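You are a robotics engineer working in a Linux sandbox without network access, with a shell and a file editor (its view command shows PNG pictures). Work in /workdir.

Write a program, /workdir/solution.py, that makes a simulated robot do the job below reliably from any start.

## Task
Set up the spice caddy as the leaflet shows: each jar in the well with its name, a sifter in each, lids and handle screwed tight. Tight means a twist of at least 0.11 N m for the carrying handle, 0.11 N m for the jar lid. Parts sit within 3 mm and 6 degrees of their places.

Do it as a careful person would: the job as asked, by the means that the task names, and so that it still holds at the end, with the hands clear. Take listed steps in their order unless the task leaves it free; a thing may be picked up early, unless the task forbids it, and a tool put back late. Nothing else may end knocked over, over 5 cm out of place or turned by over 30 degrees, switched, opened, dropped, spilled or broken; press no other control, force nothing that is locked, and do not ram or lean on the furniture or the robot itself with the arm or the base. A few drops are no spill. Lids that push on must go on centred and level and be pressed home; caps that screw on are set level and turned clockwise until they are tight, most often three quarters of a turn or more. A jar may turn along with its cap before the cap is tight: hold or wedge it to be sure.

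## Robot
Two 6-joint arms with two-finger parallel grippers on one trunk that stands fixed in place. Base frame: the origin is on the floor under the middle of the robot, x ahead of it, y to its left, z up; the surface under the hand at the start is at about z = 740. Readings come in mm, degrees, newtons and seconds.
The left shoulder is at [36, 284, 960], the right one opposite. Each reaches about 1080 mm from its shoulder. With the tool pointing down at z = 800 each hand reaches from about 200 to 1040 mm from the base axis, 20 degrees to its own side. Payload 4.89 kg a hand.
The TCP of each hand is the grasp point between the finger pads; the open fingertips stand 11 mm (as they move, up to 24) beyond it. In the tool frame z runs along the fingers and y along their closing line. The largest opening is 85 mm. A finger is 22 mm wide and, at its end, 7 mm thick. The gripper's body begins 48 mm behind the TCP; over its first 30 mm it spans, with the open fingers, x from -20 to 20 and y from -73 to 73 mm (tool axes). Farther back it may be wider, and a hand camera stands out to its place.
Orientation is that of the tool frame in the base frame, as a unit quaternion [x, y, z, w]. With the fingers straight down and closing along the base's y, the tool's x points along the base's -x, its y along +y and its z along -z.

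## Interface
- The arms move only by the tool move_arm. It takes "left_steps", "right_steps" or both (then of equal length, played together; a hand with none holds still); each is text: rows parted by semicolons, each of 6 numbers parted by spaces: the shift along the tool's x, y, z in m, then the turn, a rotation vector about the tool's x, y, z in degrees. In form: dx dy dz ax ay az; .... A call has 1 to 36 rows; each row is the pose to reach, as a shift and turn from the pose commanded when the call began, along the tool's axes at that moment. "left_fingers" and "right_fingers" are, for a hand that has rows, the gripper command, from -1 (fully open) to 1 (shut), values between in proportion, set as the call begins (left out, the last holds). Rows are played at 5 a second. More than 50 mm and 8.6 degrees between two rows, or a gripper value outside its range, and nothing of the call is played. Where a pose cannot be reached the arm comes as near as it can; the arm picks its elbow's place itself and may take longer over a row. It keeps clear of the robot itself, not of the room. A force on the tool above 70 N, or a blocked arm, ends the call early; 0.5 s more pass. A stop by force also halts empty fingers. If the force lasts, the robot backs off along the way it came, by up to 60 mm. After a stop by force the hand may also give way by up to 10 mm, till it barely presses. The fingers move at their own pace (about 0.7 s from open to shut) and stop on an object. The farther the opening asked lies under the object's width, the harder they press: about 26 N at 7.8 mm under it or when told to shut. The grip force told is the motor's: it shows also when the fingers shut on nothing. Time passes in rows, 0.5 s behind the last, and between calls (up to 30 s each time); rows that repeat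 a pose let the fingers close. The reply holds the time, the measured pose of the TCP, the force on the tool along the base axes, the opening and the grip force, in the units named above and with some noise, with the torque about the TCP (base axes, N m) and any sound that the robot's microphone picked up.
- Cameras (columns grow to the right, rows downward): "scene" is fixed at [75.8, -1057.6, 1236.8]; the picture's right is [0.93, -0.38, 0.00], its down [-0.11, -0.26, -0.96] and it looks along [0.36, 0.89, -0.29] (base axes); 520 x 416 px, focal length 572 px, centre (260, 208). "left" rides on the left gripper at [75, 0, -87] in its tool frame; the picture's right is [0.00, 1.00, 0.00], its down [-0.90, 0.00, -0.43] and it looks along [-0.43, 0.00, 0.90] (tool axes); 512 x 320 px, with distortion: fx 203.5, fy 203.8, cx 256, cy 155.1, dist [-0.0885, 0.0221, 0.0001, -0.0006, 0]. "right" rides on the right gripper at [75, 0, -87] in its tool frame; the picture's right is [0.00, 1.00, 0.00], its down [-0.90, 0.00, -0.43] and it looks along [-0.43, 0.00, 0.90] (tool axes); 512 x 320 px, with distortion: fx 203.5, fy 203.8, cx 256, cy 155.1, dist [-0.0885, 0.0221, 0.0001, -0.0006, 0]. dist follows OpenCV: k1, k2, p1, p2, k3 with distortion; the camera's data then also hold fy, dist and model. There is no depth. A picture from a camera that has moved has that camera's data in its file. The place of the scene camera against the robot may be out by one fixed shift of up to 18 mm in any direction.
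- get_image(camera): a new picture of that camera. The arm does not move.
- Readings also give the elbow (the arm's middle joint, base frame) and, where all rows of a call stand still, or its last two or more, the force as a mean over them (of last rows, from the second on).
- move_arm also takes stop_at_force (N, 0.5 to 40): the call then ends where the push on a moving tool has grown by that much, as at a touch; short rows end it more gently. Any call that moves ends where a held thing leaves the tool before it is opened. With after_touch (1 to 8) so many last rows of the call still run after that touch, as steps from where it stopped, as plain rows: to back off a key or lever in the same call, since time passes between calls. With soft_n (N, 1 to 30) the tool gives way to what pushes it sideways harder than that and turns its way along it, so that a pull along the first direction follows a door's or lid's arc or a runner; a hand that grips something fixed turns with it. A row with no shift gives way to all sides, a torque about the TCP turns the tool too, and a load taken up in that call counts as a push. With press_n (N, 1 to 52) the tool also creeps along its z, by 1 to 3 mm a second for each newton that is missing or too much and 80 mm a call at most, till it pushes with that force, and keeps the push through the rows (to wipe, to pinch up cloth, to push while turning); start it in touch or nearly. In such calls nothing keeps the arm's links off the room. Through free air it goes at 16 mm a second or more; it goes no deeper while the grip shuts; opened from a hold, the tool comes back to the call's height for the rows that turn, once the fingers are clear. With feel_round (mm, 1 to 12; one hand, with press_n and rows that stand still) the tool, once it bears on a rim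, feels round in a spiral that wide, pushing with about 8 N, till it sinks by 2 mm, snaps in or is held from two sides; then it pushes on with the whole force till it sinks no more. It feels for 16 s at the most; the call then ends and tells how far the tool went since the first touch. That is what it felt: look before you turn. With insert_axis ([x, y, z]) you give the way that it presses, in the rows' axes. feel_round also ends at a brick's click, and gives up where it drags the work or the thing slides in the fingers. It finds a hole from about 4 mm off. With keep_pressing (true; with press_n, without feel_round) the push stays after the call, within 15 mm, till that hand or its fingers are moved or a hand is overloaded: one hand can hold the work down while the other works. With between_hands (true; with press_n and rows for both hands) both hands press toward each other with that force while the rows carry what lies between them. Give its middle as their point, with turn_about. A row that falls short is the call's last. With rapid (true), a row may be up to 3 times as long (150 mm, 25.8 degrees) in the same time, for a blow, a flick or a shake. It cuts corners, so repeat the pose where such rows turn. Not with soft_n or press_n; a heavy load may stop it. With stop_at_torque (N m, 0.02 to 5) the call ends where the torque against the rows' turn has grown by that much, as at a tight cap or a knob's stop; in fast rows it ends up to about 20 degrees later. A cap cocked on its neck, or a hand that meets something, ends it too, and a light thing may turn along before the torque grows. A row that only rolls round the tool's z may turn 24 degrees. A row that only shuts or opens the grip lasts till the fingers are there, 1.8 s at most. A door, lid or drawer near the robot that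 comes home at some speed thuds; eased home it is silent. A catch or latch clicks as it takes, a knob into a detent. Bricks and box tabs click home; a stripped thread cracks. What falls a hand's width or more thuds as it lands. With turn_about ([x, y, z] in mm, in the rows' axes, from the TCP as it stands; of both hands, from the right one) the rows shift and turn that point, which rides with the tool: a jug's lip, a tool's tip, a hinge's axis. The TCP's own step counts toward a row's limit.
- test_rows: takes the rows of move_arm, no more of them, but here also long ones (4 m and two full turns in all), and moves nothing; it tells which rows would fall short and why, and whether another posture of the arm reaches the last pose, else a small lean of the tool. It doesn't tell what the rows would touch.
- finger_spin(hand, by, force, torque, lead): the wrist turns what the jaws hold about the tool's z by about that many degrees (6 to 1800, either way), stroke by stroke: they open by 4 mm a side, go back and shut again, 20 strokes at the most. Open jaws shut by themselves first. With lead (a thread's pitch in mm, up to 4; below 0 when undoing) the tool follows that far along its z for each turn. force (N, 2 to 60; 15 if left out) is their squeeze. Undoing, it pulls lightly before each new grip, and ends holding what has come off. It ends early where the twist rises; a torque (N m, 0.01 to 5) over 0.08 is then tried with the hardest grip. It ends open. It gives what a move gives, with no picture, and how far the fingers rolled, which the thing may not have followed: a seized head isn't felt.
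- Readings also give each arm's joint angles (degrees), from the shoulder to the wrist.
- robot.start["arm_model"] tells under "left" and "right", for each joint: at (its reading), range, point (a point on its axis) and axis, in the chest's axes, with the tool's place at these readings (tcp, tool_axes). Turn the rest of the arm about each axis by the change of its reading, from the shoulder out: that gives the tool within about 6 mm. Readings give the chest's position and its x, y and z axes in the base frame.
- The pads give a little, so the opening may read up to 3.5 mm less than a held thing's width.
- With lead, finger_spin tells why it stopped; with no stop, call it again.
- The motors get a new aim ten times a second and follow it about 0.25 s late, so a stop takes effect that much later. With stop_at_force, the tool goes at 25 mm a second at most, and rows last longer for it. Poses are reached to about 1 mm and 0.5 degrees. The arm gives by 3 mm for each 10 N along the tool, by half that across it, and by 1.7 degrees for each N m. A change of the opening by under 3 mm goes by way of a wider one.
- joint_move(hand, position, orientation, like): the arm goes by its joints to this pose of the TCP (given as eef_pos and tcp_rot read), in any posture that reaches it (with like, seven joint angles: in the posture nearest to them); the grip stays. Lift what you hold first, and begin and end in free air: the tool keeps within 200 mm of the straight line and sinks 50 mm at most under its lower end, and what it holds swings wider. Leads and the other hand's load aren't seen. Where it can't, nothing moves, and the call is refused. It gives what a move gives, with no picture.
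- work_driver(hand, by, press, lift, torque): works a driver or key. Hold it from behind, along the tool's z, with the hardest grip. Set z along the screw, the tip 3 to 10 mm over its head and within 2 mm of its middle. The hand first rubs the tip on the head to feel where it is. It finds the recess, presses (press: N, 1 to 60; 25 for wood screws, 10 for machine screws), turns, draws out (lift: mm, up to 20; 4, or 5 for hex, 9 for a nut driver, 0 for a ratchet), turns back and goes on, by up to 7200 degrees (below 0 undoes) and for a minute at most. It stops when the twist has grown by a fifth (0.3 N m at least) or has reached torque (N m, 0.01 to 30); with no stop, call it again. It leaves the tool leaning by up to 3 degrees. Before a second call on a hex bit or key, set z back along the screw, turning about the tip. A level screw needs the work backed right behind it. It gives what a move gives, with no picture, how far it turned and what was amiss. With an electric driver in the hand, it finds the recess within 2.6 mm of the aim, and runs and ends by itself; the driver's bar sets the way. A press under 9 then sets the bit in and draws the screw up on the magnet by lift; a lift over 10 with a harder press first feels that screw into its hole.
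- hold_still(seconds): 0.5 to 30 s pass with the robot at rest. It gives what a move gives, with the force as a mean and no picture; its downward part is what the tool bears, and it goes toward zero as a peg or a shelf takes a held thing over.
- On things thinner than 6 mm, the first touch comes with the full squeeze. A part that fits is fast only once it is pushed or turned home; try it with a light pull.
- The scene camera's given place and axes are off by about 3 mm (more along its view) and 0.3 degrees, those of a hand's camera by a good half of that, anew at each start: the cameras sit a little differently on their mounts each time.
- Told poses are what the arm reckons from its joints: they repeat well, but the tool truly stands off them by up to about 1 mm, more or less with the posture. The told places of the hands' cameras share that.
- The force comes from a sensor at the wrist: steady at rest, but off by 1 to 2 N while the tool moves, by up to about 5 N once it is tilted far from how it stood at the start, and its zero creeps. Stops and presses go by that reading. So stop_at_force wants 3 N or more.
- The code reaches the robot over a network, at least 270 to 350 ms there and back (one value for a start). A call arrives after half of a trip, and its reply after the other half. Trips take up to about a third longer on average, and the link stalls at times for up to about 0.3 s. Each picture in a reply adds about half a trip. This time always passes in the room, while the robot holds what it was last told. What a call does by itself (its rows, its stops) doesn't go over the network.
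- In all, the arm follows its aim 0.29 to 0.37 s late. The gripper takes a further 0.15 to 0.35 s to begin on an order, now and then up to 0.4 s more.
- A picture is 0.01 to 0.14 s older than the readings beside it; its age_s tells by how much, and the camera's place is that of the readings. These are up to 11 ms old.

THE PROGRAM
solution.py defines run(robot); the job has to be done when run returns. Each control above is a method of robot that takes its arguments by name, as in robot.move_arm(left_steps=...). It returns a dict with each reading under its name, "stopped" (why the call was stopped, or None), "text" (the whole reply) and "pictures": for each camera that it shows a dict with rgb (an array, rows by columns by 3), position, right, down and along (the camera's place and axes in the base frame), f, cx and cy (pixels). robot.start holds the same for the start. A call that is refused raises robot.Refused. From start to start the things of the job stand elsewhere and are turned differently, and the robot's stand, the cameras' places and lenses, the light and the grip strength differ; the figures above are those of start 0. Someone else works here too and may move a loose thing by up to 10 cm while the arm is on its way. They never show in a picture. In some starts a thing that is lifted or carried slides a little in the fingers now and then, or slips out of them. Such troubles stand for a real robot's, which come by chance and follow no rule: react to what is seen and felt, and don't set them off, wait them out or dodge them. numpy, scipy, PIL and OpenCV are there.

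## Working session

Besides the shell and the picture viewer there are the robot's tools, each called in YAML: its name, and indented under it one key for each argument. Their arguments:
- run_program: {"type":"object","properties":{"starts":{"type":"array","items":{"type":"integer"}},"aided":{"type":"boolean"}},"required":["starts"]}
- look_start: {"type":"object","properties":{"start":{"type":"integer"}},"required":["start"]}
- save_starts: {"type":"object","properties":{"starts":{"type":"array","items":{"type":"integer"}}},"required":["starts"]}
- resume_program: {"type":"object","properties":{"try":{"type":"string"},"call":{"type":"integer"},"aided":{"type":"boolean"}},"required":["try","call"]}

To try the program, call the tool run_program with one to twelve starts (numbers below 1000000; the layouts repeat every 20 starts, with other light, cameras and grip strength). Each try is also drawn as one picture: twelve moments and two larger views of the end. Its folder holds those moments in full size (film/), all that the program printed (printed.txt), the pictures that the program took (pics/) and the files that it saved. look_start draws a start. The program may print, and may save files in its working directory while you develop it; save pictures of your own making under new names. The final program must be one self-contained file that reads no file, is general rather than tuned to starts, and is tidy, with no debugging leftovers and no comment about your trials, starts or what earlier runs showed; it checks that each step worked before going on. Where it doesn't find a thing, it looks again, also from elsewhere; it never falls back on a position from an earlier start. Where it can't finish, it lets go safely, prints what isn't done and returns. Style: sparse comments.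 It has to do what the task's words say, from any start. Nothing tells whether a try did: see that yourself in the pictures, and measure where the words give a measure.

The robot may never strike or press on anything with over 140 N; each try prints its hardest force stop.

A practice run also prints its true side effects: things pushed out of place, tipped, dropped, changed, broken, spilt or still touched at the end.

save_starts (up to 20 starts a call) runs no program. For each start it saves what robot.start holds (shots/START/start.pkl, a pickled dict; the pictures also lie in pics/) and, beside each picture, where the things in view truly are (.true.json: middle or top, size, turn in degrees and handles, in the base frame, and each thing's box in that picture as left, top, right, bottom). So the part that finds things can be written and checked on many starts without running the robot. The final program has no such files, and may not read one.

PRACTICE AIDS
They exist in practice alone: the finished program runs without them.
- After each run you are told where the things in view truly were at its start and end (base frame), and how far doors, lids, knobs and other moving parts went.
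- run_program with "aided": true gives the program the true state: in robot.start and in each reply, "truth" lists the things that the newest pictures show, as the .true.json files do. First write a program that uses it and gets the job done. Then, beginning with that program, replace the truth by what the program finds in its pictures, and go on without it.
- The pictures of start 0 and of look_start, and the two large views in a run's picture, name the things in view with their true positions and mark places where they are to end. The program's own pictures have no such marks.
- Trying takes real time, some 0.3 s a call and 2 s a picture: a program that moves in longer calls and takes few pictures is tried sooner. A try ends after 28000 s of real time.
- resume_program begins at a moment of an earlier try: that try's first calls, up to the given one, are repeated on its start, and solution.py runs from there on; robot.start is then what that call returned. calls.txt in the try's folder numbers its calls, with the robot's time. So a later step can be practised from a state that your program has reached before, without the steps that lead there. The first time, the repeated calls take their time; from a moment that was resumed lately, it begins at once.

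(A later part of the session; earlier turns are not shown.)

```bash
cd /workdir/dev; cat p4_arm.py; cat x_t.py x_inj.py exp.py build.py lg.sh
```

```text
from p3_world import *  #D


# ---------------------------------------------------------------- arms

ROLL_LIMIT = 168.0
REACH = 805.0
DOWNWARD_STEP = 25.0


@functools.lru_cache(None)
def gripper_skin(width):
    solids = gripper_solids(width) + [box((40, 100), (-23, 23), (-118, -80))]
    return np.vstack([solid.surface(7 if solid.pose[2, 3] > -25 else 14) for solid in solids])


def gap_to(solids, points, radii=0.0):
    """The least distance of points, or of balls about them, from the solids."""
    middle = points.mean(0)
    size = (np.linalg.norm(points - middle, axis=1) + radii).max()
    near = [solid for solid in solids if solid.distance(middle[None])[0] < size + 60]
    return min([(solid.distance(points) - radii).min() for solid in near] + [60.0])


class Hand:
    def __init__(self, robot, name):
        self.robot, self.name, self.side = robot, name, 1 if name == "left" else -1
        self.reply = robot.start
        self.base = np.add(robot.start["chest position"], robot.start["arm_model"][name]["point"][0])
        self.offset = np.zeros(3)
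        self.pose = self.measured()
        self.camera = ()
        self.held, self.grip = None, None
        self.guard = {}

    def reading(self, name):
        return np.asarray(self.reply[f"{self.name}_{name}"], float)

    @property
    def width(self):
        return float(np.clip(self.reading("grip_width"), 0, 85))

    def measured(self):
        return pose_of(self.reading("eef_pos") + self.offset, Rotation.from_quat(self.reading("tcp_rot")).as_matrix())

    def wrist(self, position, pointing):
        """The wrist's middle, the normal of the arm's plane and the axis of the last joint but one."""
        middle = position - 242 * pointing
        out = middle - self.base
        normal = heading(90 + bearing(out) + self.side * np.degrees(np.arcsin(134 / max(np.hypot(*out[:2]), 135))))
        return middle, normal, unit(np.cross(pointing, normal))

    def roll_of(self, pose):
        """The last joint's angle, counterclockwise as seen from behind the tool."""
        axis = self.wrist(pose[:3, 3], pose[:3, 2])[2]
        return np.degrees(np.arctan2(-pose[:3, 1] @ axis, -pose[:3, 0] @ axis))

    def posed(self, position, pointing, roll):
        x = -turn(-pointing * roll) @ self.wrist(position, pointing)[2]
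        return pose_of(position, np.stack([x, np.cross(pointing, x), pointing], 1))

    def stretch(self, pose):
        middle, normal, axis = self.wrist(pose[:3, 3], pose[:3, 2])
        return middle - 100 * axis + 134 * self.side * normal - self.base

    @staticmethod
    def upper_arm(stretch):
        along = np.clip((425 ** 2 - 392 ** 2 + stretch @ stretch) / (2 * np.linalg.norm(stretch)), 0, 425)
        return unit(stretch) * along + unit(UP - unit(stretch) * unit(stretch)[2]) * np.sqrt(425 ** 2 - along ** 2)

    def reaches(self, pose):
        stretch, normal = self.stretch(pose), self.wrist(pose[:3, 3], pose[:3, 2])[1]
        outward, forearm = np.cross(normal, UP), stretch - self.upper_arm(stretch)
        bend = np.arctan2(pose[:3, 2] @ outward, -pose[2, 2]) - np.arctan2(forearm @ outward, -forearm[2])
        return (180 < np.linalg.norm(stretch) < REACH and stretch @ outward > 100 and np.degrees(bend) < 70
                and abs(self.roll_of(pose)) <= ROLL_LIMIT and abs(pose[:3, 2] @ normal) < 0.88)

    def eased(self, pose):
        """The pose, leaning outward if it is too far away."""
        position, pointing = pose[:3, 3], pose[:3, 2]
        normal = self.wrist(position, pointing)[1]
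        leaning = (self.posed(position, turn(-normal * lean) @ pointing, self.roll_of(pose)) for lean in range(0, 40, 3))
        return next((each for each in leaning if np.linalg.norm(self.stretch(each)) < REACH), pose)

    def links(self, pose):
        """Balls that hold the wrist and the forearm: middles and radii."""
        middle, _, axis = self.wrist(pose[:3, 3], pose[:3, 2])
        stretch = self.stretch(pose)
        joints = [middle + 60 * pose[:3, 2], middle, middle - 100 * axis, self.base + stretch,
                  self.base + self.upper_arm(stretch)]
        between = np.vstack([np.linspace(a, b, count)[:-1] for a, b, count in zip(joints, joints[1:], (2, 4, 4, 10))])
        return np.vstack([between, joints[1:]]), np.r_[np.full(len(between), 46.0), 66, 66, 66, 80]

    def skin(self, pose, width):
        return apply(pose, gripper_skin(round(width)))

    def solids(self, pose):
        balls = [Solid(pose_of(middle), (radius,) * 3, True) for middle, radius in zip(*self.links(pose))]
        parts = gripper_solids(round(self.width)) + [box((40, 100), (-23, 23), (-118, -80))]
        return balls + [solid.placed(pose) for solid in parts]

    def call(self, rows, opening=None, **options):
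        """Plays rows of shifts and turns. Tells whether they were stopped."""
        options[f"{self.name}_steps"] = self.text(rows)
        if opening is not None:
            options[f"{self.name}_fingers"] = float(np.clip(1 - opening / 42.5, -1, 1))
        self.reply = self.robot.move_arm(**options)
        DEBUG['clock'] = self.reply['clock']  #D
        extra = [l for l in self.reply['text'].split('\n') if not l.startswith(('clock', 'chest', 'left_', 'right_')) and 'joints allow' not in l]  #D
        if extra or len(options) > 1: note('   ', self.name, [k for k in options if 'steps' not in k], self.reading('eef_pos'), 'F', self.reading('wrist_force'), 'Tz %.3f' % self.reading('wrist_torque')[2], 'w', self.width, self.reading('grasp_force'), extra)  #D
        return bool(self.reply["stopped"]) or "out of reach" in self.reply["text"]

    @staticmethod
    def text(rows):
        return "; ".join(" ".join(f"{value:.6f}" for value in np.r_[row[:3] / 1000, row[3:]]) for row in rows)

    def line_to(self, start, goal, step=45.0):
        """Poses along a straight line, with the last joint kept inside its range."""
        ends = [np.r_[pose[:3, 3], pose[:3, 2], self.roll_of(pose)] for pose in (start, goal)]
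        for count in itertools.count(max(int(np.ceil(np.linalg.norm(ends[1][:3] - ends[0][:3]) / step)), 1)):
            poses = [self.posed(p[:3], unit(p[3:6]), p[6]) for p in np.linspace(*ends, count + 1)]
            if all(np.trace(a[:3, :3].T @ b[:3, :3]) > 1 + 2 * np.cos(np.radians(8.3)) for a, b in zip(poses, poses[1:])):
                return poses[1:]

    def rows_to(self, poses):
        """Rows for as many of the poses as one call takes."""
        steps = [inverse(self.pose) @ pose for pose in poses[:36]]
        rows = (np.r_[step[:3, 3], turn_vector(step)] for step in steps)
        return list(itertools.takewhile(lambda row: np.linalg.norm(row[3:]) < 165, rows))

    def path(self, goals, step=45.0):
        return [pose for a, b in zip((self.pose, *goals), goals)
                for pose in self.line_to(a, b, min(step, DOWNWARD_STEP) if b[2, 3] < a[2, 3] - 20 else step)]

    def can_follow(self, *goals):
        """Asks the robot whether the arm gets along a way."""
        poses, rows = self.path(goals), [np.zeros(6)]
        for index in np.unique(np.linspace(0, len(poses) - 1, 30).astype(int)):
            step = inverse(self.pose) @ poses[index]
            turns = [turn_vector(step) - full * unit(turn_vector(step)) for full in (0, 360)]
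            rows.append(np.r_[step[:3, 3], min(turns, key=lambda vector: np.linalg.norm(vector - rows[-1][3:]))])
        text = self.robot.test_rows(**{f"{self.name}_steps": self.text(rows[1:])})["text"]
        if "fall short" in text: note('  TEST', goals[-1][:3, 3], goals[-1][:3, 2], text[:150])  #D
        return "fall short" not in text

    def check_held(self):
        if self.held and self.width < 2 * self.held.radius - 8:
            part, self.held = self.held, None
            part.fell_at = self.pose[:3, 3]
            raise Problem(f"the {part.name} slipped out of the fingers")

    def move(self, *goals, opening=None, settle=0, step=45.0):
        """Goes through free air. Once it has met something there, it goes slowly and stops at a touch."""
        poses = self.path(goals, step)
        poses += poses[-1:] * settle
        while poses:
            rows = self.rows_to(poses)
            stopped = self.call(rows, opening, **self.guard)
            self.pose = self.measured() if stopped else poses[len(rows) - 1]
            poses, opening = poses[len(rows):], None
            if self.reply["stopped"]:
                self.guard = {"stop_at_force": 15}
            self.check_held()
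            if stopped:
                raise Problem(f"the {self.name} arm was stopped ({self.reply['stopped'] or 'out of reach'})")

    def feel(self, goal, force=5.0, step=5.0):
        """Goes straight to the goal or until it touches. Returns the way that is left."""
        start = self.pose
        poses = self.line_to(start, goal, max(step, np.linalg.norm(goal[:3, 3] - start[:3, 3]) / 35))
        left = 0.0
        way = unit(goal[:3, 3] - start[:3, 3])
        if self.call(self.rows_to(poses), stop_at_force=force):
            left = max((goal[:3, 3] - self.measured()[:3, 3]) @ way, 0.01)
        self.pose = shifted(goal, -left * way)
        self.check_held()
        return left

    def roll(self, angle, step=23.0, pitch=0.0, **options):
        """Rolls clockwise about the tool's axis. Returns the angle made and whether it was stopped."""
        count = int(np.ceil(abs(angle) / step))
        rows = np.linspace(0, 1, count + 1)[1:, None] * (0, 0, pitch * angle / 360, 0, 0, angle)
        stopped = self.call(rows, **options)
        if stopped:
            angle = self.roll_of(self.pose) - self.roll_of(self.measured())
        self.pose = self.pose @ pose_of(UP * pitch * angle / 360, turn(UP * angle))
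        return angle, stopped

    def set_fingers(self, opening):
        self.call(np.zeros((1, 6)), opening)

    def close_on(self, part, opening):
        self.set_fingers(0)
        if not -4.5 < self.width - 2 * part.radius < 2.5:
            self.set_fingers(opening)
            raise Problem(f"the {part.name} was not gripped squarely")

    def picture(self):
        reply = self.robot.get_image(camera=self.name)
        DEBUG['truth'] = reply.get('truth')  #D
        DEBUG['shots'].append(dict(reply['pictures'][self.name], hand=self.name, width=self.width, truth=reply.get('truth'), tag='', held=self.held and self.held.name, grip=self.grip))  #D
        note('pic', len(DEBUG['shots']) - 1, self.name)  #D
        return reply["pictures"][self.name]

    def view_of(self, picture):
        view = View(picture, self.width, *self.camera)
        if self.held:
            view.blockers += [solid.placed(view.tool @ self.grip) for solid in self.held.shape.hull]
        return view

    def look(self):
        """Takes a picture at rest, whose camera place also tells the hand's pose."""
        view = self.view_of(self.picture())
        self.pose, self.offset = view.tool, view.tool[:3, 3] - self.reading("eef_pos")
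        return view
def run(robot):
    import pickle
    DEBUG['on']=True
    job=Job(robot);w=job.world;rng=np.random.default_rng(int(abs(robot.start['left_eef_pos'][0])*10)+int(robot.start['pictures']['left']['rgb'].sum()%1000))
    aside={'handle':0,'jar':0,'sifter':1,'lid':1}
    wrong={'handle':[6],'jar':[10],'sifter':[5,-6],'lid':[6,-8,4]}
    blind={'handle':int(rng.random()<.5),'jar':0,'sifter':1,'lid':1}
    orig,low,sits=job.insert,job.lower_into,job.sits
    def insert(hand,jar):
        part=hand.held;k=part.kind
        if aside[k] and not part.failures:
            if hand.name=='left':
                if k=='lid': return orig(hand,jar)
                job.setters=[job.hands[1]]; job.put_aside(hand); hand=job.pick(part)
                if hand.name=='left': return orig(hand,jar)
            aside[k]-=1; p0=hand.pose
            x=w.limits[1,0]-rng.uniform(250,660)
            spot=np.array([x,w.limits[0,1]-rng.uniform(25,45),790])
            g=hand.posed(spot,-UP,0)
            if hand.reaches(g):
                job.travel(hand,g);note('INJECT aside',part.name,spot)
                hand.set_fingers(75);hand.held=None;part.fell_at=p0[:3,3]
                raise Problem('injected: rolled aside')
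        return orig(hand,jar)
    def lower_into(hand,seat):
        k=hand.held.kind
        if wrong[k]:
            d=wrong[k].pop(0);note('INJECT slide',k,d);hand.grip=shifted(hand.grip,-UP*d)
        elif k in('lid','sifter') and rng.random()<.6:
            note('INJECT offset');hand.grip=shifted(hand.grip,(rng.choice([-2.2,2.2]),0,0))
        return low(hand,seat)
    def sits2(part,seat,view,*a):
        r=sits(part,seat,view,*a)
        if not a and r and blind[part.kind] and not part.turned:
            blind[part.kind]-=1;note('INJECT blind');return False
        return r
    job.insert,job.lower_into,job.sits=insert,lower_into,sits2
    try: job.work();job.withdraw()
    finally: pickle.dump(DEBUG['shots'],open('shots.pkl','wb'))
    todo = [step[0] for step in job.open_steps()]
    print(f"Not done: {'; '.join(todo)}." if todo else "The spice caddy is set up.")
def run(robot):
    import pickle
    DEBUG['on']=True
    job=Job(robot);rng=np.random.default_rng(int(abs(robot.start['left_eef_pos'][0])*10)+int(robot.start['pictures']['left']['rgb'].sum()%1000))
    left={'handle':int(rng.random()<.3),'jar':int(rng.random()<.6),'sifter':2,'lid':2}
    orig=job.insert
    def insert(hand,jar):
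        k=hand.held.kind
        if left[k] and not hand.held.failures and (k=='handle' or rng.random()<.6):
            left[k]-=1
            p=hand.eased(shifted(hand.pose,UP*rng.uniform(20,70)))
            if k in('lid','sifter'):
                q=p@pose_of(rotation=turn((0,rng.choice([-25,25]),0)))
                if hand.reaches(q): p=q
            hand.move(p);note('INJECT',hand.held.name)
            hand.set_fingers(75);hand.set_fingers(0);hand.check_held()
        return orig(hand,jar)
    job.insert=insert
    try: job.work();job.withdraw()
    finally: pickle.dump(DEBUG['shots'],open('shots.pkl','wb'))
    todo = [step[0] for step in job.open_steps()]
    print(f"Not done: {'; '.join(todo)}." if todo else "The spice caddy is set up.")
"""python3 exp.py file.py : solution.py = debug build with run replaced by the file's"""
import sys,subprocess
subprocess.run(['python3','build.py'],cwd='/workdir/dev')
s=open('/workdir/solution.py').read()
open('/workdir/solution.py','w').write(s[:s.index('def run(robot)')]+open(sys.argv[1]).read())
import sys,re
final='final' in sys.argv
out=''
for f in ('p1_shapes','p2_views','p3_world','p4_arm','p5_job'):
    for l in open(f'/workdir/dev/{f}.py'):
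        if l.startswith('from p') or (final and l.rstrip().endswith('#D')): continue
        out+=l
out=re.sub(r'\n{4,}','\n\n\n',out); out=re.sub(r'\n\n\n(    )',r'\n\n\1',out)
open('/workdir/solution.py','w').write(out); compile(out,'s','exec'); print(out.count('\n'),'lines')
#!/bin/bash
# lg.sh run from to [grep -v pattern]
awk -v a=$2 -v b=$3 '$1>=a && $1<=b' /workdir/runs/$1/log.txt | sed -E "s/the force on the tool changed by as much as was asked.*/FORCE/; s/the torque grew by.*/TORQUE/; s/np.float64//g; s/\['(left|right)_fingers'\]/fing/; s/ +/ /g; s/\[ /[/g; s/stopped in row //; s/\((left|right) hand\)//; s/\['stop_at_(force|torque)'\]/\1/; s/\[\]$//" | grep -Ev "${4:-zzzz}" | cut -c1-${5:-200}
```

```bash
cd /workdir/dev; cat p3_world.py
```

```text
from p2_views import *  #D


# ---------------------------------------------------------------- finding things

class Problem(Exception):
    """A step did not work."""


class Thing:
    def __init__(self, kind, shape, spice=None):
        self.kind, self.shape, self.spice = kind, shape, spice
        self.name = f"{spice} {kind}" if spice else kind
        self.is_disc = kind in ("lid", "sifter")
        self.top = shape.skin[:, 2].max()
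        self.radius = max(solid.half[0] for solid in shape.hull)
        self.least_score = {"lid": 0.125, "jar": 0.07}.get(kind, 0.1)
        self.pose, self.seat = None, None
        self.failures, self.fell_at = 0, None
        self.turned, self.tight = 0.0, False

    @property
    def centre(self):
        return self.pose[:3, 3]

    @property
    def axis(self):
        return self.pose[:3, 2]

    @property
    def tilt(self):
        return angle_between(self.axis, UP)

    def hull(self):
        return [solid.placed(self.pose) for solid in self.shape.hull]

    def move_to(self, pose):
        """Takes a newly seen pose. The two ends of a lid or sifter look alike, so these keep their known sense."""
        reversed_ = self.pose is not None and self.is_disc and pose[:3, 2] @ self.axis < -0.5
        self.pose = pose @ FLIP if reversed_ else pose


class Assembly:
    """The caddy with the parts that sit in it, as one shape."""

    def __init__(self, caddy, parts):
        self.members = [(caddy.shape, np.eye(4))] + [(part.shape, part.seat) for part in parts if part.seat is not None]

    def outline(self, eye):
        found = []
        for shape, seat in self.members:
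            edges = shape.outline(apply(inverse(seat), eye))
            edges = (edges.reshape(-1, 3) @ seat[:3, :3].T).reshape(edges.shape) + np.r_[seat[:3, 3], np.zeros(6)]
            others = [solid.placed(place) for other, place in self.members if other is not shape for solid in other.hull]
            found.append(edges[~hidden(others, eye, edges[:, :3], 0.7)])
        return np.vstack(found)


class Plan:
    """The work area as seen from above, made from several views."""

    CELL = 4.0
    XS, YS = np.arange(150, 1250, CELL), np.arange(-850, 900, CELL)

    @classmethod
    def total(cls, views, layers, height):
        points = grid(cls.XS, cls.YS, [height]).reshape(len(cls.XS), -1, 3)
        return sum(sample(layer, view.project(points), cv2.BORDER_CONSTANT) for view, layer in zip(views, layers))

    @classmethod
    def match(cls, plan, half_x, half_y, rim, angles):
        """The rectangle that stands out most from its rim: x, y, angle and contrast."""
        reach = np.ceil((np.hypot(half_x, half_y) + rim) / cls.CELL)
        steps = np.arange(-reach, reach + 1) * cls.CELL
        found = []
        for angle in angles:
            over = (np.abs(grid(steps, steps) @ turn(UP * angle)[:2, :2]) - (half_x, half_y)).max(1)
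            inner, outer = (over < 0) & (over > -2 * rim), (over > 0) & (over < rim)
            kernel = (inner / inner.sum() - outer / outer.sum()).reshape(len(steps), -1)
            _, contrast, _, (j, i) = cv2.minMaxLoc(cv2.filter2D(plan, -1, kernel, borderType=cv2.BORDER_CONSTANT))
            found.append((cls.XS[i], cls.YS[j], angle, contrast))
        return max(found, key=lambda entry: entry[3])


def layer(value, known):
    return np.dstack([value * known, known]).astype(np.float32)


def mean_of(total, doubt=0.05):
    return total[..., 0] / (total[..., 1] + doubt)


def share(view, colours):
    return sum(view.colours[name].astype(np.float32) for name in set(colours)) / 255


class World:
    def __init__(self):
        self.board = Thing("board", board_shape())
        self.caddy = Thing("caddy", caddy_shape())
        self.handle = Thing("handle", HandleShape())
        self.jars = [Thing("jar", jar_shape(spice), spice) for spice in WELLS]
        self.sifters = [Thing("sifter", sifter_shape()) for _ in WELLS]
        self.lids = [Thing("lid", lid_shape()) for _ in WELLS]
        self.parts = [*self.jars, self.handle, *self.sifters, *self.lids]
        self.limits, self.walls, self.leaflet = None, [], []

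    def known(self, but=()):
        return [thing for thing in (self.caddy, *self.parts) if thing.pose is not None and thing not in but]

    def hulls(self, but=()):
        return [solid for thing in self.known(but) for solid in thing.hull()]

    def stack_at(self, x):
        """The parts that sit at a place along the caddy."""
        return [part for part in self.parts if part.seat is not None and abs(part.seat[0, 3] - x) < 20]

    def past_board(self, points):
        """How far points lie outside the board's outline."""
        return (np.abs(apply(inverse(self.board.pose), points)[..., :2]) - self.board.shape.hull[0].half[:2]).max(-1)

    def ground(self, points):
        return np.where(self.past_board(points) < 0, BOARD_Z, TABLE_Z)

    def set_caddy(self, pose):
        self.caddy.pose = pose
        for part in self.parts:
            if part.seat is not None:
                part.pose = pose @ part.seat

    def find_furniture(self, views):
        wood = mean_of(Plan.total(views, [layer(share(v, ["wood"]) - 0.5, v.free()) for v in views], TABLE_Z))
        across = np.cumsum(wood[(Plan.XS > 520) & (Plan.XS < 780)].mean(0))
        right, left = Plan.YS[across.argmin()], Plan.YS[across.argmax()]
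        sides = np.abs(np.abs(Plan.YS - (left + right) / 2) - 0.35 * (left - right)) < 100
        back = Plan.XS[np.cumsum(wood[:, sides].mean(1) + 0.2 * (wood[:, sides] != 0).mean(1)).argmax()]
        if not 1000 < left - right < 1400:
            raise Problem("the table's edges were not found")
        self.limits = np.array([[back - 800, right], [back, left]])
        self.walls = [box((-500, 2000), (left, 2000), (0, 2000)), box((back, 2000), (-2000, 2000), (0, 2000)),
                      box((-500, 2000), (-2000, right), (0, TABLE_Z)), box((-500, back - 800), (-2000, 2000), (0, TABLE_Z))]
        inside = (Plan.XS[:, None] < back) & (Plan.XS[:, None] > back - 400) & (Plan.YS > right) & (Plan.YS < left)
        x, y, angle, contrast = Plan.match(-wood * inside, 95, 210, 16, range(-20, 21))
        self.leaflet = []
        if contrast > 0.3:
            stand = pose_of((x, y, TABLE_Z), turn(UP * angle)) @ pose_of((-95, 0, 0))
            self.leaflet = [box((0, 30), (-212, 212), (0, 308)).placed(stand @ pose_of(rotation=turn((0, 30, 0)))),
                            box((50, 195), (-212, 212), (0, 90)).placed(stand),
                            box((110, 195), (-212, 212), (0, 200)).placed(stand)]

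    def masks(self, view):
        """The pixels that the hand leaves free, and those of them that have the table behind them."""
        if view.masks is None:
            free = view.free()
            view.masks = free, free & ~view.cover(self.walls) & ~view.cover(self.leaflet, 6)
        return view.masks

    @property
    def side_table(self):
        (_, right), (back, _) = self.limits
        return box((back - 705, back), (right - 300, right + 6), (TABLE_Z - 3, TABLE_Z + 1))

    def on_side_table(self, view):
        """The pixels that are lighter or darker than the grey side table behind them."""
        over, light = self.masks(view)[0] & view.cover([self.side_table], 0), colour_features(view.image)[2]
        grey = over & (share(view, NEUTRAL) > 0.5)
        return over & (np.abs(light - np.median(light[grey])) > 0.25) if grey.any() else grey

    def find_board(self, views):
        layers = [layer(np.clip(v.wood[1] - colour_features(v.image)[1] - 0.02, -0.08, 0.08),
                        share(v, ["wood"]) * self.masks(v)[1]) for v in views]
        x, y, angle, contrast = Plan.match(mean_of(Plan.total(views, layers, BOARD_Z), 0.5), 140, 360, 24, range(-30, 31))
        if contrast < 0.02:
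            raise Problem("the board was not found")
        self.board.pose = fit(self.board.shape, pose_of((x, y, BOARD_Z), turn(UP * angle)), views, FLAT)[0]

    def find_caddy(self, views):
        colours = (*self.caddy.shape.colours, "pale")
        plan = mean_of(Plan.total(views, [layer(share(v, colours), self.masks(v)[1]) for v in views], BOARD_Z + 25), 0.3)
        x, y, angle, _ = Plan.match(plan, 164, 42, 24, range(0, 180, 2))

        def labels_match(pose):
            return sum(sample(view.colours[LABELS[spice]], view.project(apply(pose, grid([place], [-34, -31, -28], [0])))[None],
                              cv2.BORDER_CONSTANT).mean() for view in views for spice, place in WELLS.items())

        rough = max((pose_of((x, y, BOARD_Z + 33), turn(UP * (angle + flip))) for flip in (0, 180)), key=labels_match)
        starts = [pose_of(rough[:3, 3], turn((0, lean, 0)) @ rough[:3, :3]) for lean in (0, -3, -12)]
        pose, agree, count = max((fit(Assembly(self.caddy, self.parts), start, views, (9, 9, 5, 2, 2, 5), spreads=WIDE)
                                  for start in starts), key=second)
        note('find_caddy', pose[:3, 3], '%.2f' % agree, count)  #D
        if agree < 0.35 or count < 200:
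            return False
        self.set_caddy(pose)
        return True

    def track_caddy(self, *views):
        """Fits the caddy anew near its known place; it may have slid or rocked."""
        shape = Assembly(self.caddy, self.parts)
        loose = [solid for part in self.known(but=[self.caddy]) if part.seat is None for solid in part.hull()]
        pose, agree, count = max((fit(shape, self.caddy.pose, views, freedom, loose, spreads=spreads) for freedom, spreads
                                  in (((2, 2, 1, 0.1, 0.1, 1), NARROW), ((5, 5, 3, 1, 1, 3), WIDE))), key=second)
        note('track_caddy', pose[:3, 3] - self.caddy.centre, turn_vector(pose[:3, :3] @ self.caddy.pose[:3, :3].T), '%.2f' % agree, count)  #D
        if agree < 0.36 or count < 60:
            return False
        self.set_caddy(pose)
        return True

    def evidence(self, thing, view, colours):
        """Per pixel: the vote for the thing, and the votes for and against it together."""
        alike = set(colours).union(*(LOOKALIKES.get(name, ()) for name in colours))
        others = self.known(but=[thing])
        confusing = [solid.placed(other.pose) for other in others for solid in other.shape.solids if solid.colour in alike]
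        if "dark" in alike:
            confusing += [solid for other in others if other.kind in ("jar", "handle") for solid in other.hull()[1:]]
        matches = share(view, colours)
        free, on_table = self.masks(view)
        if thing.is_disc:
            on_table = on_table | self.on_side_table(view)
        votes = matches * (~view.cover(confusing) & (on_table if "dark" in alike else free))
        against = (1 - matches) * (~view.cover(self.hulls(but=[thing]), 0) & free)
        return np.dstack([votes, votes + against])

    def rests(self, thing, place):
        """The orientations in which a thing may come to rest at a place, in groups."""
        def spun(lean, span, step, groups):
            return np.split(np.array([turn(UP * angle) @ turn((0, lean, 0)) for angle in range(0, span, step)]), groups)

        if thing.kind == "jar":
            return spun(0, 90, 15, 2) + spun(90, 360, 10, 4)
        if thing.kind == "handle":
            return [[np.eye(3)]] + spun(87, 360, 3, 1)
        groups = [[np.eye(3)]] + spun(90, 180 if thing.kind == "lid" else 360, 15, 1)
        if abs(self.past_board(place) - 8) < thing.radius:
            out = unit(np.array([self.past_board(place + step) - self.past_board(place) for step in np.eye(3)]))
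            groups += [[turn(np.cross(UP, out) * lean)] for lean in (18, 36)]
        return groups

    def settled(self, thing, rotation, places):
        """The places, lowered until the thing touches the ground."""
        skin = thing.shape.skin @ rotation.T
        if not 0.5 < abs(rotation[2, 2]) < 0.99:
            return places + UP * (self.ground(places) - skin[:, 2].min() - places[:, 2])[:, None]
        points = places[:, None] + skin[skin[:, 2] < skin[:, 2].min() + 12][::2]
        return places + UP * (self.ground(points) - points[..., 2]).max(1, keepdims=True)

    def seeds(self, thing, votes, near, reach):
        heights = {"jar": (765, 800), "handle": (762, 880), "lid": (760,), "sifter": (756,)}[thing.kind]
        sets = list(zip(*votes.values()))[:2 if thing.kind == "jar" else 1]
        plans = [np.mean([mean_of(Plan.total(votes, layers, z), 0.4) for layers in sets], 0) for z in heights]
        plan = np.max([cv2.GaussianBlur(plan, (0, 0), 2.5) for plan in plans], 0)
        peaks = np.argwhere((plan == cv2.dilate(plan, np.ones((11, 11)))) & (plan > 0.15))
        peaks = sorted(peaks, key=lambda peak: -plan[tuple(peak)])
        places = np.array([(Plan.XS[i], Plan.YS[j], TABLE_Z) for i, j in peaks]).reshape(-1, 3)
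        on_table = np.all([solid.distance(places) > 5 for solid in self.walls + self.leaflet], 0)
        if near is None:
            return places[on_table]
        rolled_aside = thing.is_disc & (self.side_table.distance(places) < 0)
        return places[(on_table | rolled_aside) & (np.linalg.norm((places - near)[:, :2], axis=1) < reach)]

    def votes(self, thing, views):
        return {view: [self.evidence(thing, view, colours) for colours in PROBES[thing.name]] for view in views}

    def search(self, thing, views, near=None, reach=0, tries=2):
        """Poses on the table that may be the thing's, with their scores, the best first."""
        votes, found = self.votes(thing, views), []
        for seed in self.seeds(thing, votes, near, reach)[:tries]:
            spot = seed + UP * 32
            closest = sorted(views, key=lambda v: np.linalg.norm(v.eye - spot) + 300 * (not v.shows(spot[None])[0]))
            found.append(self.examine(thing, seed, {view: votes[view] for view in closest[:5]}))
        return sorted(found, key=lambda result: -result[0])

    def search_aloft(self, thing, views, near):
        """The score and pose of a thing that may lean on others or lie on them, at any angle."""
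        votes, others = self.votes(thing, views), self.hulls(but=[thing])
        steps = np.arange(-140, 141, 5.0)
        space = grid(near[0] + steps, near[1] + steps, np.arange(TABLE_Z + 5, TABLE_Z + 200, 5))
        density = mean_of(sum(sample(layers[0], view.project(space.reshape(len(steps), -1, 3)), cv2.BORDER_CONSTANT)
                              for view, layers in votes.items()), 0.6) ** 3
        density = density.ravel() * (self.caddy.hull()[0].distance(space) > 0)
        peak = space[gaussian_filter(density.reshape(len(steps), len(steps), -1), thing.radius / 10, mode="constant").argmax()]
        mark, options = next(iter(PROBES[thing.name].values())).mean(0), []
        for rotation in orientations(*{"jar": (25, 30), "handle": (9, 90)}.get(thing.kind, (20, 90))):
            place = peak - rotation @ mark
            for step in (3,) if thing.kind == "handle" else (8, 3):
                places = place + step * grid(*[(-1, 0, 1)] * 3)
                scores = self.colour_scores(thing, rotation, places, votes).mean(0)
                place = places[scores.argmax()]
            if self.has_room(thing, pose_of(place, rotation), 12):
                options.append((scores.max(), pose_of(place, rotation)))
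        poses = [pose for _, pose in sorted(options, key=first, reverse=True)]
        fits = [fit(thing.shape, pose, views, (6, 6, 6, 12, 12, 12), others, spreads=WIDE)[0]
                for pose in poses[:22] + [pose for pose in poses[22:] if pose[2, 2] > 0.8][:18]]
        return max((self.judge(thing, pose, votes) for pose in fits), key=first, default=(0.0, None))

    def has_room(self, thing, pose, overlap):
        """Whether a thing could lie so without reaching into the ground or into something else."""
        skin = apply(pose, thing.shape.skin)
        solids = self.hulls(but=[thing, self.caddy]) + self.leaflet + [CADDY_FLOOR.placed(self.caddy.pose)]
        return (skin[:, 2] - self.ground(skin)).min() > -overlap - 6 and all(
            solid.distance(np.vstack([skin, pose[:3, 3]])).min() > -overlap for solid in solids)

    @staticmethod
    def colour_scores(thing, rotation, places, votes):
        probes = list(PROBES[thing.name].values())[:1 if thing.kind == "handle" and rotation[2, 2] > 0.9 else 2]
        return np.array([mean_of(sum(sample(layers[i], view.project(places[:, None] + points @ rotation.T),
                                            cv2.BORDER_CONSTANT).mean(1) for view, layers in votes.items()), 0.1)
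                         for i, points in enumerate(probes)])

    def judge(self, thing, pose, votes):
        """Refines a pose and scores it by its colours and edges."""
        pose, agree, count = self.refine(thing, pose, list(votes))
        main, *partial = self.colour_scores(thing, pose[:3, :3], pose[None, :3, 3], votes)[:, 0]
        colour = main * np.prod([0.3 + 0.7 * np.tanh(6 * part) for part in partial])
        if VERBOSE: print('    ', thing.name, pose[:3, 3], pose[:3, 2], '%.2f %.2f' % (colour, agree), count)  #D
        return colour * (agree - 0.17) * count / (count + 10) * self.has_room(thing, pose, 8), pose

    def examine(self, thing, seed, votes):
        """The score and pose of the best way for a thing to rest near a place."""
        def best_place(rotation, middle, step):
            places = self.settled(thing, rotation, middle + step * grid(range(-2, 3), range(-2, 3), [0]))
            scores = self.colour_scores(thing, rotation, places, votes).mean(0)
            return scores.max(), rotation, places[scores.argmax()]

        options, mark = [], next(iter(PROBES[thing.name].values())).mean(0)
        for group in self.rests(thing, seed):
            rough = sorted((best_place(r, seed - r @ mark, thing.radius / 3.5) for r in group), key=first)
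            options.append(max((best_place(r, best_place(r, place, 4)[2], 1.5) for _, r, place in rough[-3:]), key=first))
        options = sorted(options, key=first)[-3:]
        return max((self.judge(thing, pose_of(place, rotation), votes) for score, rotation, place in options
                    if score > options[-1][0] - 0.15), key=first)

    def refine(self, thing, pose, views):
        skin = apply(pose, thing.shape.skin)
        low = skin[skin[:, 2] < max(skin[:, 2].min(), BOARD_Z) + 4]
        leans = self.past_board(low).min() < 2 and self.past_board(pose[:3, 3]) > -3
        return fit(thing.shape, pose, views, LEANING if leans else FLAT, self.hulls(but=[thing]) + self.leaflet[:1],
                   spreads=(4, 3, 3, 2, 1.5, 1.2, 1, 1))

    def track(self, thing, views):
        """Fits a loose thing anew at its known place, or finds it nearby. Tells whether it was seen."""
        score, pose = self.judge(thing, thing.pose, self.votes(thing, views))
        note('track', thing.name, pose[:3, 3] - thing.centre, '%.2f' % score)  #D
        if score < (FAINT if np.linalg.norm(pose[:3, 3] - thing.centre) < 3 else SURE):
            score, pose = max([(score, pose)] + self.search(thing, views, thing.centre, 160, 3), key=first)
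            note('  search', thing.name, pose[:3, 3] - thing.centre, '%.2f' % score)  #D
            if score < thing.least_score:
                return False
        thing.move_to(pose)
        return True

    def locate(self, thing, views, near):
        """Looks for a loose thing near a place, however it lies."""
        found = self.search(thing, views, near, 200, 3) + [(thing.least_score, None)]
        if thing.pose is not None:
            found.append(self.judge(thing, thing.pose, self.votes(thing, views)))
        score, pose = max(found, key=first)
        aloft_score, aloft_pose = self.search_aloft(thing, views, near)
        note('locate', thing.name, '%.2f %.2f' % (score, aloft_score), *(p is not None and p[:3, 2:].T.ravel() for p in (pose, aloft_pose)))  #D
        if aloft_score > score + 0.06:
            alike = pose is not None and np.linalg.norm((pose - aloft_pose)[:3, 3]) < 14 and abs(pose[:3, 2] @ aloft_pose[:3, 2]) > 0.94
            pose = pose if alike else aloft_pose
        if pose is None:
            thing.pose = None
        else:
            thing.move_to(pose @ FLIP if thing.is_disc and pose[2, 2] < -0.3 else pose)

    def proves_upside_down(self, part, view):
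        """Corrects the pose of a lid or sifter that was taken to be upright and is not."""
        if not part.is_disc or part.tilt > 60 or angle_between(part.axis, view.eye - part.centre) > 55:
            return False
        note('side', part.name, '%.2f' % (hollowness(part.pose, view) if part.kind == 'lid' else fit_holes(part.pose, view, 3)[1]))  #D
        flipped = hollowness(part.pose, view) > 0.38 if part.kind == "lid" else fit_holes(part.pose, view, 3)[1] < 0.12
        if flipped:
            part.pose = part.pose @ FLIP
            part.move_to(self.examine(part, part.centre, self.votes(part, [view]))[1])
        return flipped

    def steady_place(self):
        """A pose close by for a caddy that could tip far over the board's edge, else None."""
        corners, wells = grid((-162, 162), (-40, 40), [-35]), grid(list(WELLS.values()), [0], [-35])
        loose = self.hulls(but=[self.caddy, self.handle])

        def firmness(pose):
            return max(-self.past_board(apply(pose, wells)).max(), self.past_board(apply(pose, corners)).min() + 10)

        if firmness(self.caddy.pose) > 12 or self.past_board(apply(self.caddy.pose, corners)).max() > 90:
            return None
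        steps, yaw = np.arange(-35, 36, 5), bearing(self.caddy.pose[:3, 0])
        places = [self.caddy.centre + step for step in grid(steps, steps, [0]) if np.linalg.norm(step) < 38]
        poses = [pose_of((*place[:2], self.ground(place) + 35), turn(UP * (yaw + angle)))
                 for place in places for angle in (0, -6, 6, -12, 12)]
        poses.sort(key=lambda pose: mismatch(pose, self.caddy.pose) - 2 * min(firmness(pose), 28))
        return next((pose for pose in poses if firmness(pose) > 15
                     and all(solid.distance(apply(pose, self.caddy.shape.skin)).min() > 15 for solid in loose)), None)

    def forget_moved(self, view):
        """Forgets the places of loose things where the view shows bare wood instead."""
        for thing in self.known(but=[self.caddy]):
            points = apply(thing.pose, next(iter(PROBES[thing.name].values())))
            if thing.seat is None and view.shows(points).all() and np.linalg.norm(thing.centre - view.eye) < 450:
                if np.percentile(sample(view.colours["wood"], view.project((points + points.mean(0)) / 2)[None]), 20) > 200:
                    if self.refine(thing, thing.pose, [view])[1] < 0.3:
                        note('forget', thing.name, thing.centre)  #D
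                        thing.pose = None

    def find_parts(self, views, but=()):
        """Looks for every loose part whose place is not known."""
        for group in [[part] for part in (*self.jars, self.handle)] + [self.sifters + self.lids]:
            missing = [part for part in group if part.pose is None and part not in but]
            found = [(score, name, pose) for name, part in {part.name: part for part in missing}.items()
                     for score, pose in self.search(part, views, tries=len(missing) + 2)]
            for score, name, pose in sorted(found, key=lambda entry: -entry[0]):
                if VERBOSE: print('  cand', name, pose[:3, 3], '%.2f' % score)  #D
                takers = [part for part in missing if part.name == name and part.pose is None]
                apart = all(solid.distance(pose[None, :3, 3])[0] > 3 for solid in self.hulls(but=[self.caddy]))
                if apart: LOG.append((name, score, pose))  #D
                if takers and score > takers[0].least_score and apart:
                    takers[0].pose = pose


def probes(*solids):
    return np.vstack([solid.surface(max(solid.half[0], 10)) for solid in solids])


VERBOSE = False; LOG = []  #D
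CADDY_FLOOR = box((-162, 162), (-40, 40), (-70, -24))
FAINT, SURE = 0.05, 0.2
FLAT = (5, 5, 0.1, 0.02, 0.02, 10)
SEATED = (1, 1, 1.5, 0.3, 0.3, 1)
LEANING = (5, 5, 1, 5, 5, 10)
WIDE = (6, 6, 5, 4, 3, 3, 2, 2, 1.5, 1.2, 1, 1)
LOOKALIKES = {"bamboo": ("pale", "yellow"), "pale": ("bamboo",), "yellow": ("bamboo",), "dark": ("white", "blue")}
NEUTRAL = ("dark", "white")
# Points within each part, by the colours that a line of sight to them meets. Later sets show only in part.
PROBES = {
    "lid": {NEUTRAL: probes(cylinder(20.5, -11, 11))},
    "sifter": {NEUTRAL: probes(cylinder(15.5, 0, 6.5))},
    "handle": {("bamboo", "pale"): probes(cylinder(14, 49, 71)), NEUTRAL: probes(cylinder(3, -72, 30))},
    **{f"{spice} jar": {(LABELS[spice], CONTENTS[spice], *LOOKALIKES.get(CONTENTS[spice], ())):
                        probes(box((-19, 19), (-19, 19), (-46, 25))),
                        (LABELS[spice], *LOOKALIKES.get(LABELS[spice], ())): probes(box((-21, 21), (-21, 21), (-10, 12)))} for spice in WELLS},
}
```

```bash
cd /workdir; ls runs | tail -30; for r in runs/025_*; do echo == $r; grep -E "seated (sifter|lid|handle|jar)" $r/log.txt | grep -v TRUE | awk '{print}' | sed -E 's/ +/ /g' | cut -c1-90 | awk '{k=$3; v=$NF; print k, v}' | sort | awk '{a[$1]=a[$1]" "$2} END{for(k in a) print k, a[k]}'; done; sed -n 1,240p dev/p2_views.py | grep -n "def fit_holes" -A32
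```

```text
022_start48
022_start50
022_start52
022_start53
022_start55
022_start57
022_start58
022_start59
023_start60
023_start61
023_start62
023_start63
023_start64
023_start65
023_start69
023_start71
023_start74
023_start76
023_start78
023_start98
024_start0
024_start22
025_start1
025_start10
025_start13
025_start16
025_start18
025_start2
025_start5
025_start7
== runs/025_start1
sifter  -0.00 -0.00 -0.00 -0.00 -0.01 -0.01 -0.01 -0.02 -0.02 -0.06 -0.09 0.00 0.00 0.01 0.01 0.01 0.01 0.01 0.02 0.02 0.02 0.03 0.04 0.04 0.04 0.04 0.04 0.05 0.05 0.06 0.06 0.06 0.07 0.07 0.08 0.08 0.09 0.09 0.10 0.11 0.11 0.22 0.22 0.23 0.24 0.29 0.32 0.32 0.33 0.34 0.34 0.34 0.36 0.51 0.75
handle  0.45 0.49
== runs/025_start10
sifter  -0.00 -0.01 -0.01 -0.01 -0.02 -0.02 -0.02 -0.02 -0.02 -0.02 -0.03 -0.03 -0.07 0.00 0.00 0.00 0.00 0.00 0.00 0.00 0.00 0.00 0.00 0.00 0.01 0.01 0.01 0.01 0.02 0.02 0.02 0.02 0.03 0.03 0.04 0.04 0.04 0.04 0.04 0.04 0.04 0.04 0.06 0.06 0.06 0.07 0.07 0.07 0.08 0.08 0.09 0.11 0.14 0.15 0.16 0.21 0.21 0.27 0.28 0.42 0.72
handle  0.67 0.68
== runs/025_start13
sifter  -0.00 -0.01 -0.01 -0.01 -0.01 -0.02 -0.02 0.00 0.01 0.01 0.01 0.01 0.01 0.02 0.02 0.02 0.02 0.02 0.02 0.02 0.03 0.03 0.04 0.04 0.05 0.06 0.06 0.07 0.08 0.09 0.11 0.12 0.13 0.17 0.22 0.24 0.52
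handle  0.69 0.70
== runs/025_start16
sifter  -0.00 -0.00 -0.02 -0.03 0.00 0.00 0.00 0.00 0.00 0.00 0.00 0.01 0.01 0.01 0.01 0.02 0.02 0.02 0.02 0.02 0.03 0.03 0.04 0.04 0.04 0.04 0.04 0.05 0.05 0.05 0.06 0.06 0.06 0.06 0.07 0.08 0.09 0.09 0.09 0.11 0.13 0.15 0.15 0.15 0.16 0.18 0.18 0.19 0.19 0.22 0.29 0.36 0.43 0.47 0.51
handle  0.00 0.00 0.00 0.00 0.00 0.00 0.00 0.00 0.00 0.00 0.00 0.00 0.59 0.62 0.73
== runs/025_start18
sifter  -0.00 -0.00 -0.01 -0.03 -0.03 -0.04 -0.05 0.00 0.00 0.00 0.01 0.01 0.02 0.02 0.02 0.02 0.02 0.02 0.02 0.02 0.02 0.03 0.03 0.03 0.03 0.03 0.03 0.03 0.03 0.03 0.03 0.04 0.04 0.04 0.04 0.04 0.04 0.05 0.05 0.05 0.05 0.05 0.05 0.06 0.06 0.06 0.06 0.07 0.07 0.08 0.08 0.08 0.12 0.13 0.21 0.21 0.22 0.22 0.22 0.22 0.22 0.22 0.23 0.23 0.23 0.23 0.24 0.25 0.34 0.34 0.34 0.34 0.34 0.34 0.34 0.34 0.34 0.35 0.35 0.35 0.35 0.35 0.35 0.36 0.36 0.36 0.36 0.36 0.36 0.36 0.36 0.37 0.37 0.37 0.37 0.38 0.72
handle  0.43 0.47
== runs/025_start2
sifter  -0.01 -0.10 0.00 0.00 0.01 0.02 0.03 0.03 0.04 0.04 0.05 0.05 0.05 0.05 0.07 0.07 0.10 0.10 0.21 0.23 0.30 0.31 0.31 0.32 0.42 0.42 0.54 0.55 0.55 0.60 0.72
handle  0.00 0.48 0.49 0.67 0.69
== runs/025_start5
sifter  -0.00 -0.00 -0.01 -0.01 -0.01 -0.01 -0.01 -0.01 -0.02 -0.02 -0.02 -0.02 -0.02 -0.03 -0.03 -0.06 -0.10 -0.11 0.00 0.00 0.00 0.00 0.00 0.00 0.00 0.00 0.00 0.00 0.00 0.00 0.00 0.00 0.01 0.01 0.01 0.01 0.01 0.01 0.02 0.02 0.03 0.03 0.04 0.05 0.05 0.05 0.05 0.06 0.08 0.08 0.09 0.09 0.11 0.11 0.13 0.17 0.23 0.23 0.45 0.46 0.48
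handle  0.00 0.00 0.00 0.00 0.00 0.00 0.00 0.00 0.00 0.00 0.00 0.00 0.50 0.52 0.58
== runs/025_start7
lid  0.00 0.00 0.00 0.25 0.26 0.27 0.27 0.27 0.28 0.29 0.30 0.35 0.37 0.42 0.45 0.62 0.67 0.69 0.70 0.70 0.71 0.71 0.72 0.73 0.73 0.75
sifter  -0.03 -0.05 -0.05 -0.10 0.00 0.00 0.00 0.01 0.01 0.02 0.02 0.02 0.02 0.02 0.03 0.03 0.05 0.08 0.08 0.08 0.16 0.17 0.21 0.23 0.45 0.48 0.49 0.50 0.59
handle  0.00 0.00 0.00 0.00 0.00 0.00 0.00 0.00 0.00 0.00 0.00 0.00 0.55 0.57 0.61
183:def fit_holes(pose, view, reach=5.0):
184-    """Shifts a sifter in its own plane onto the holes in the picture. Returns the pose and how dark they are."""
185-    light = np.log(cv2.GaussianBlur(view.image.mean(2), (0, 0), 1.0) + 6)
186-    dark = cv2.morphologyEx(light, cv2.MORPH_BLACKHAT, np.ones((9, 9))) * view.free()
187-    steps = np.arange(-reach, reach + 0.1, 0.25)
188-    shifts, found = grid(steps, steps, [0]), []
189-    for angle in range(0, 60, 3):
190-        holes = np.array([7 * UP] + [7 * UP + 9.6 * heading(angle + 60 * i) for i in range(6)])
191-        values = sample(dark, view.project(apply(pose, shifts[:, None] + holes)), cv2.BORDER_CONSTANT)
192-        merit = np.sqrt(values).sum(1)
193-        found.append((merit.max(), shifts[merit.argmax()], holes))
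194-    _, shift, holes = max(found, key=first)
195-    pose = pose @ pose_of(shift)
196-    at, between = (sample(dark, view.project(apply(pose, points))[None])[0] for points in (holes, (holes[0] + holes[1:]) / 2))
197-    return pose, np.median(at) - np.median(between)
198-
199-
200-def hollowness(pose, view):
201-    """How much darker a lid's upper end is just inside its rim than on it, along a quarter of the way round."""
202-    light = np.log(view.image.mean(2) + 10)
203-    rim, inside = (sample(light, view.project(apply(pose, [circle(radius, 12, count=96)[:, :3] for radius in radii]))).mean(0)
204-                   for radii in ((19.7, 20.2, 20.7), (15.5, 16.5, 17.5)))
205-    return np.sort((rim - inside).reshape(12, -1).mean(1))[-3]
206-
207-
208-def fit_collar(pose, view):
209-    """Swings a held handle about its knob onto the steel collar in the picture. Returns the pose and the contrast."""
210-    coolness = np.clip(view.wood[0] - colour_features(view.image)[0], -0.15, 0.4).astype(np.float32)
211-    front, knob = bearing(apply(inverse(pose), view.eye)), apply(pose, UP * 60)
212-
213-    def arcs(radius, z, start, end):
214-        return [UP * z + radius * heading(front + side * angle) for angle in range(start, end, 15) for side in (-1, 1)]
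215-
```

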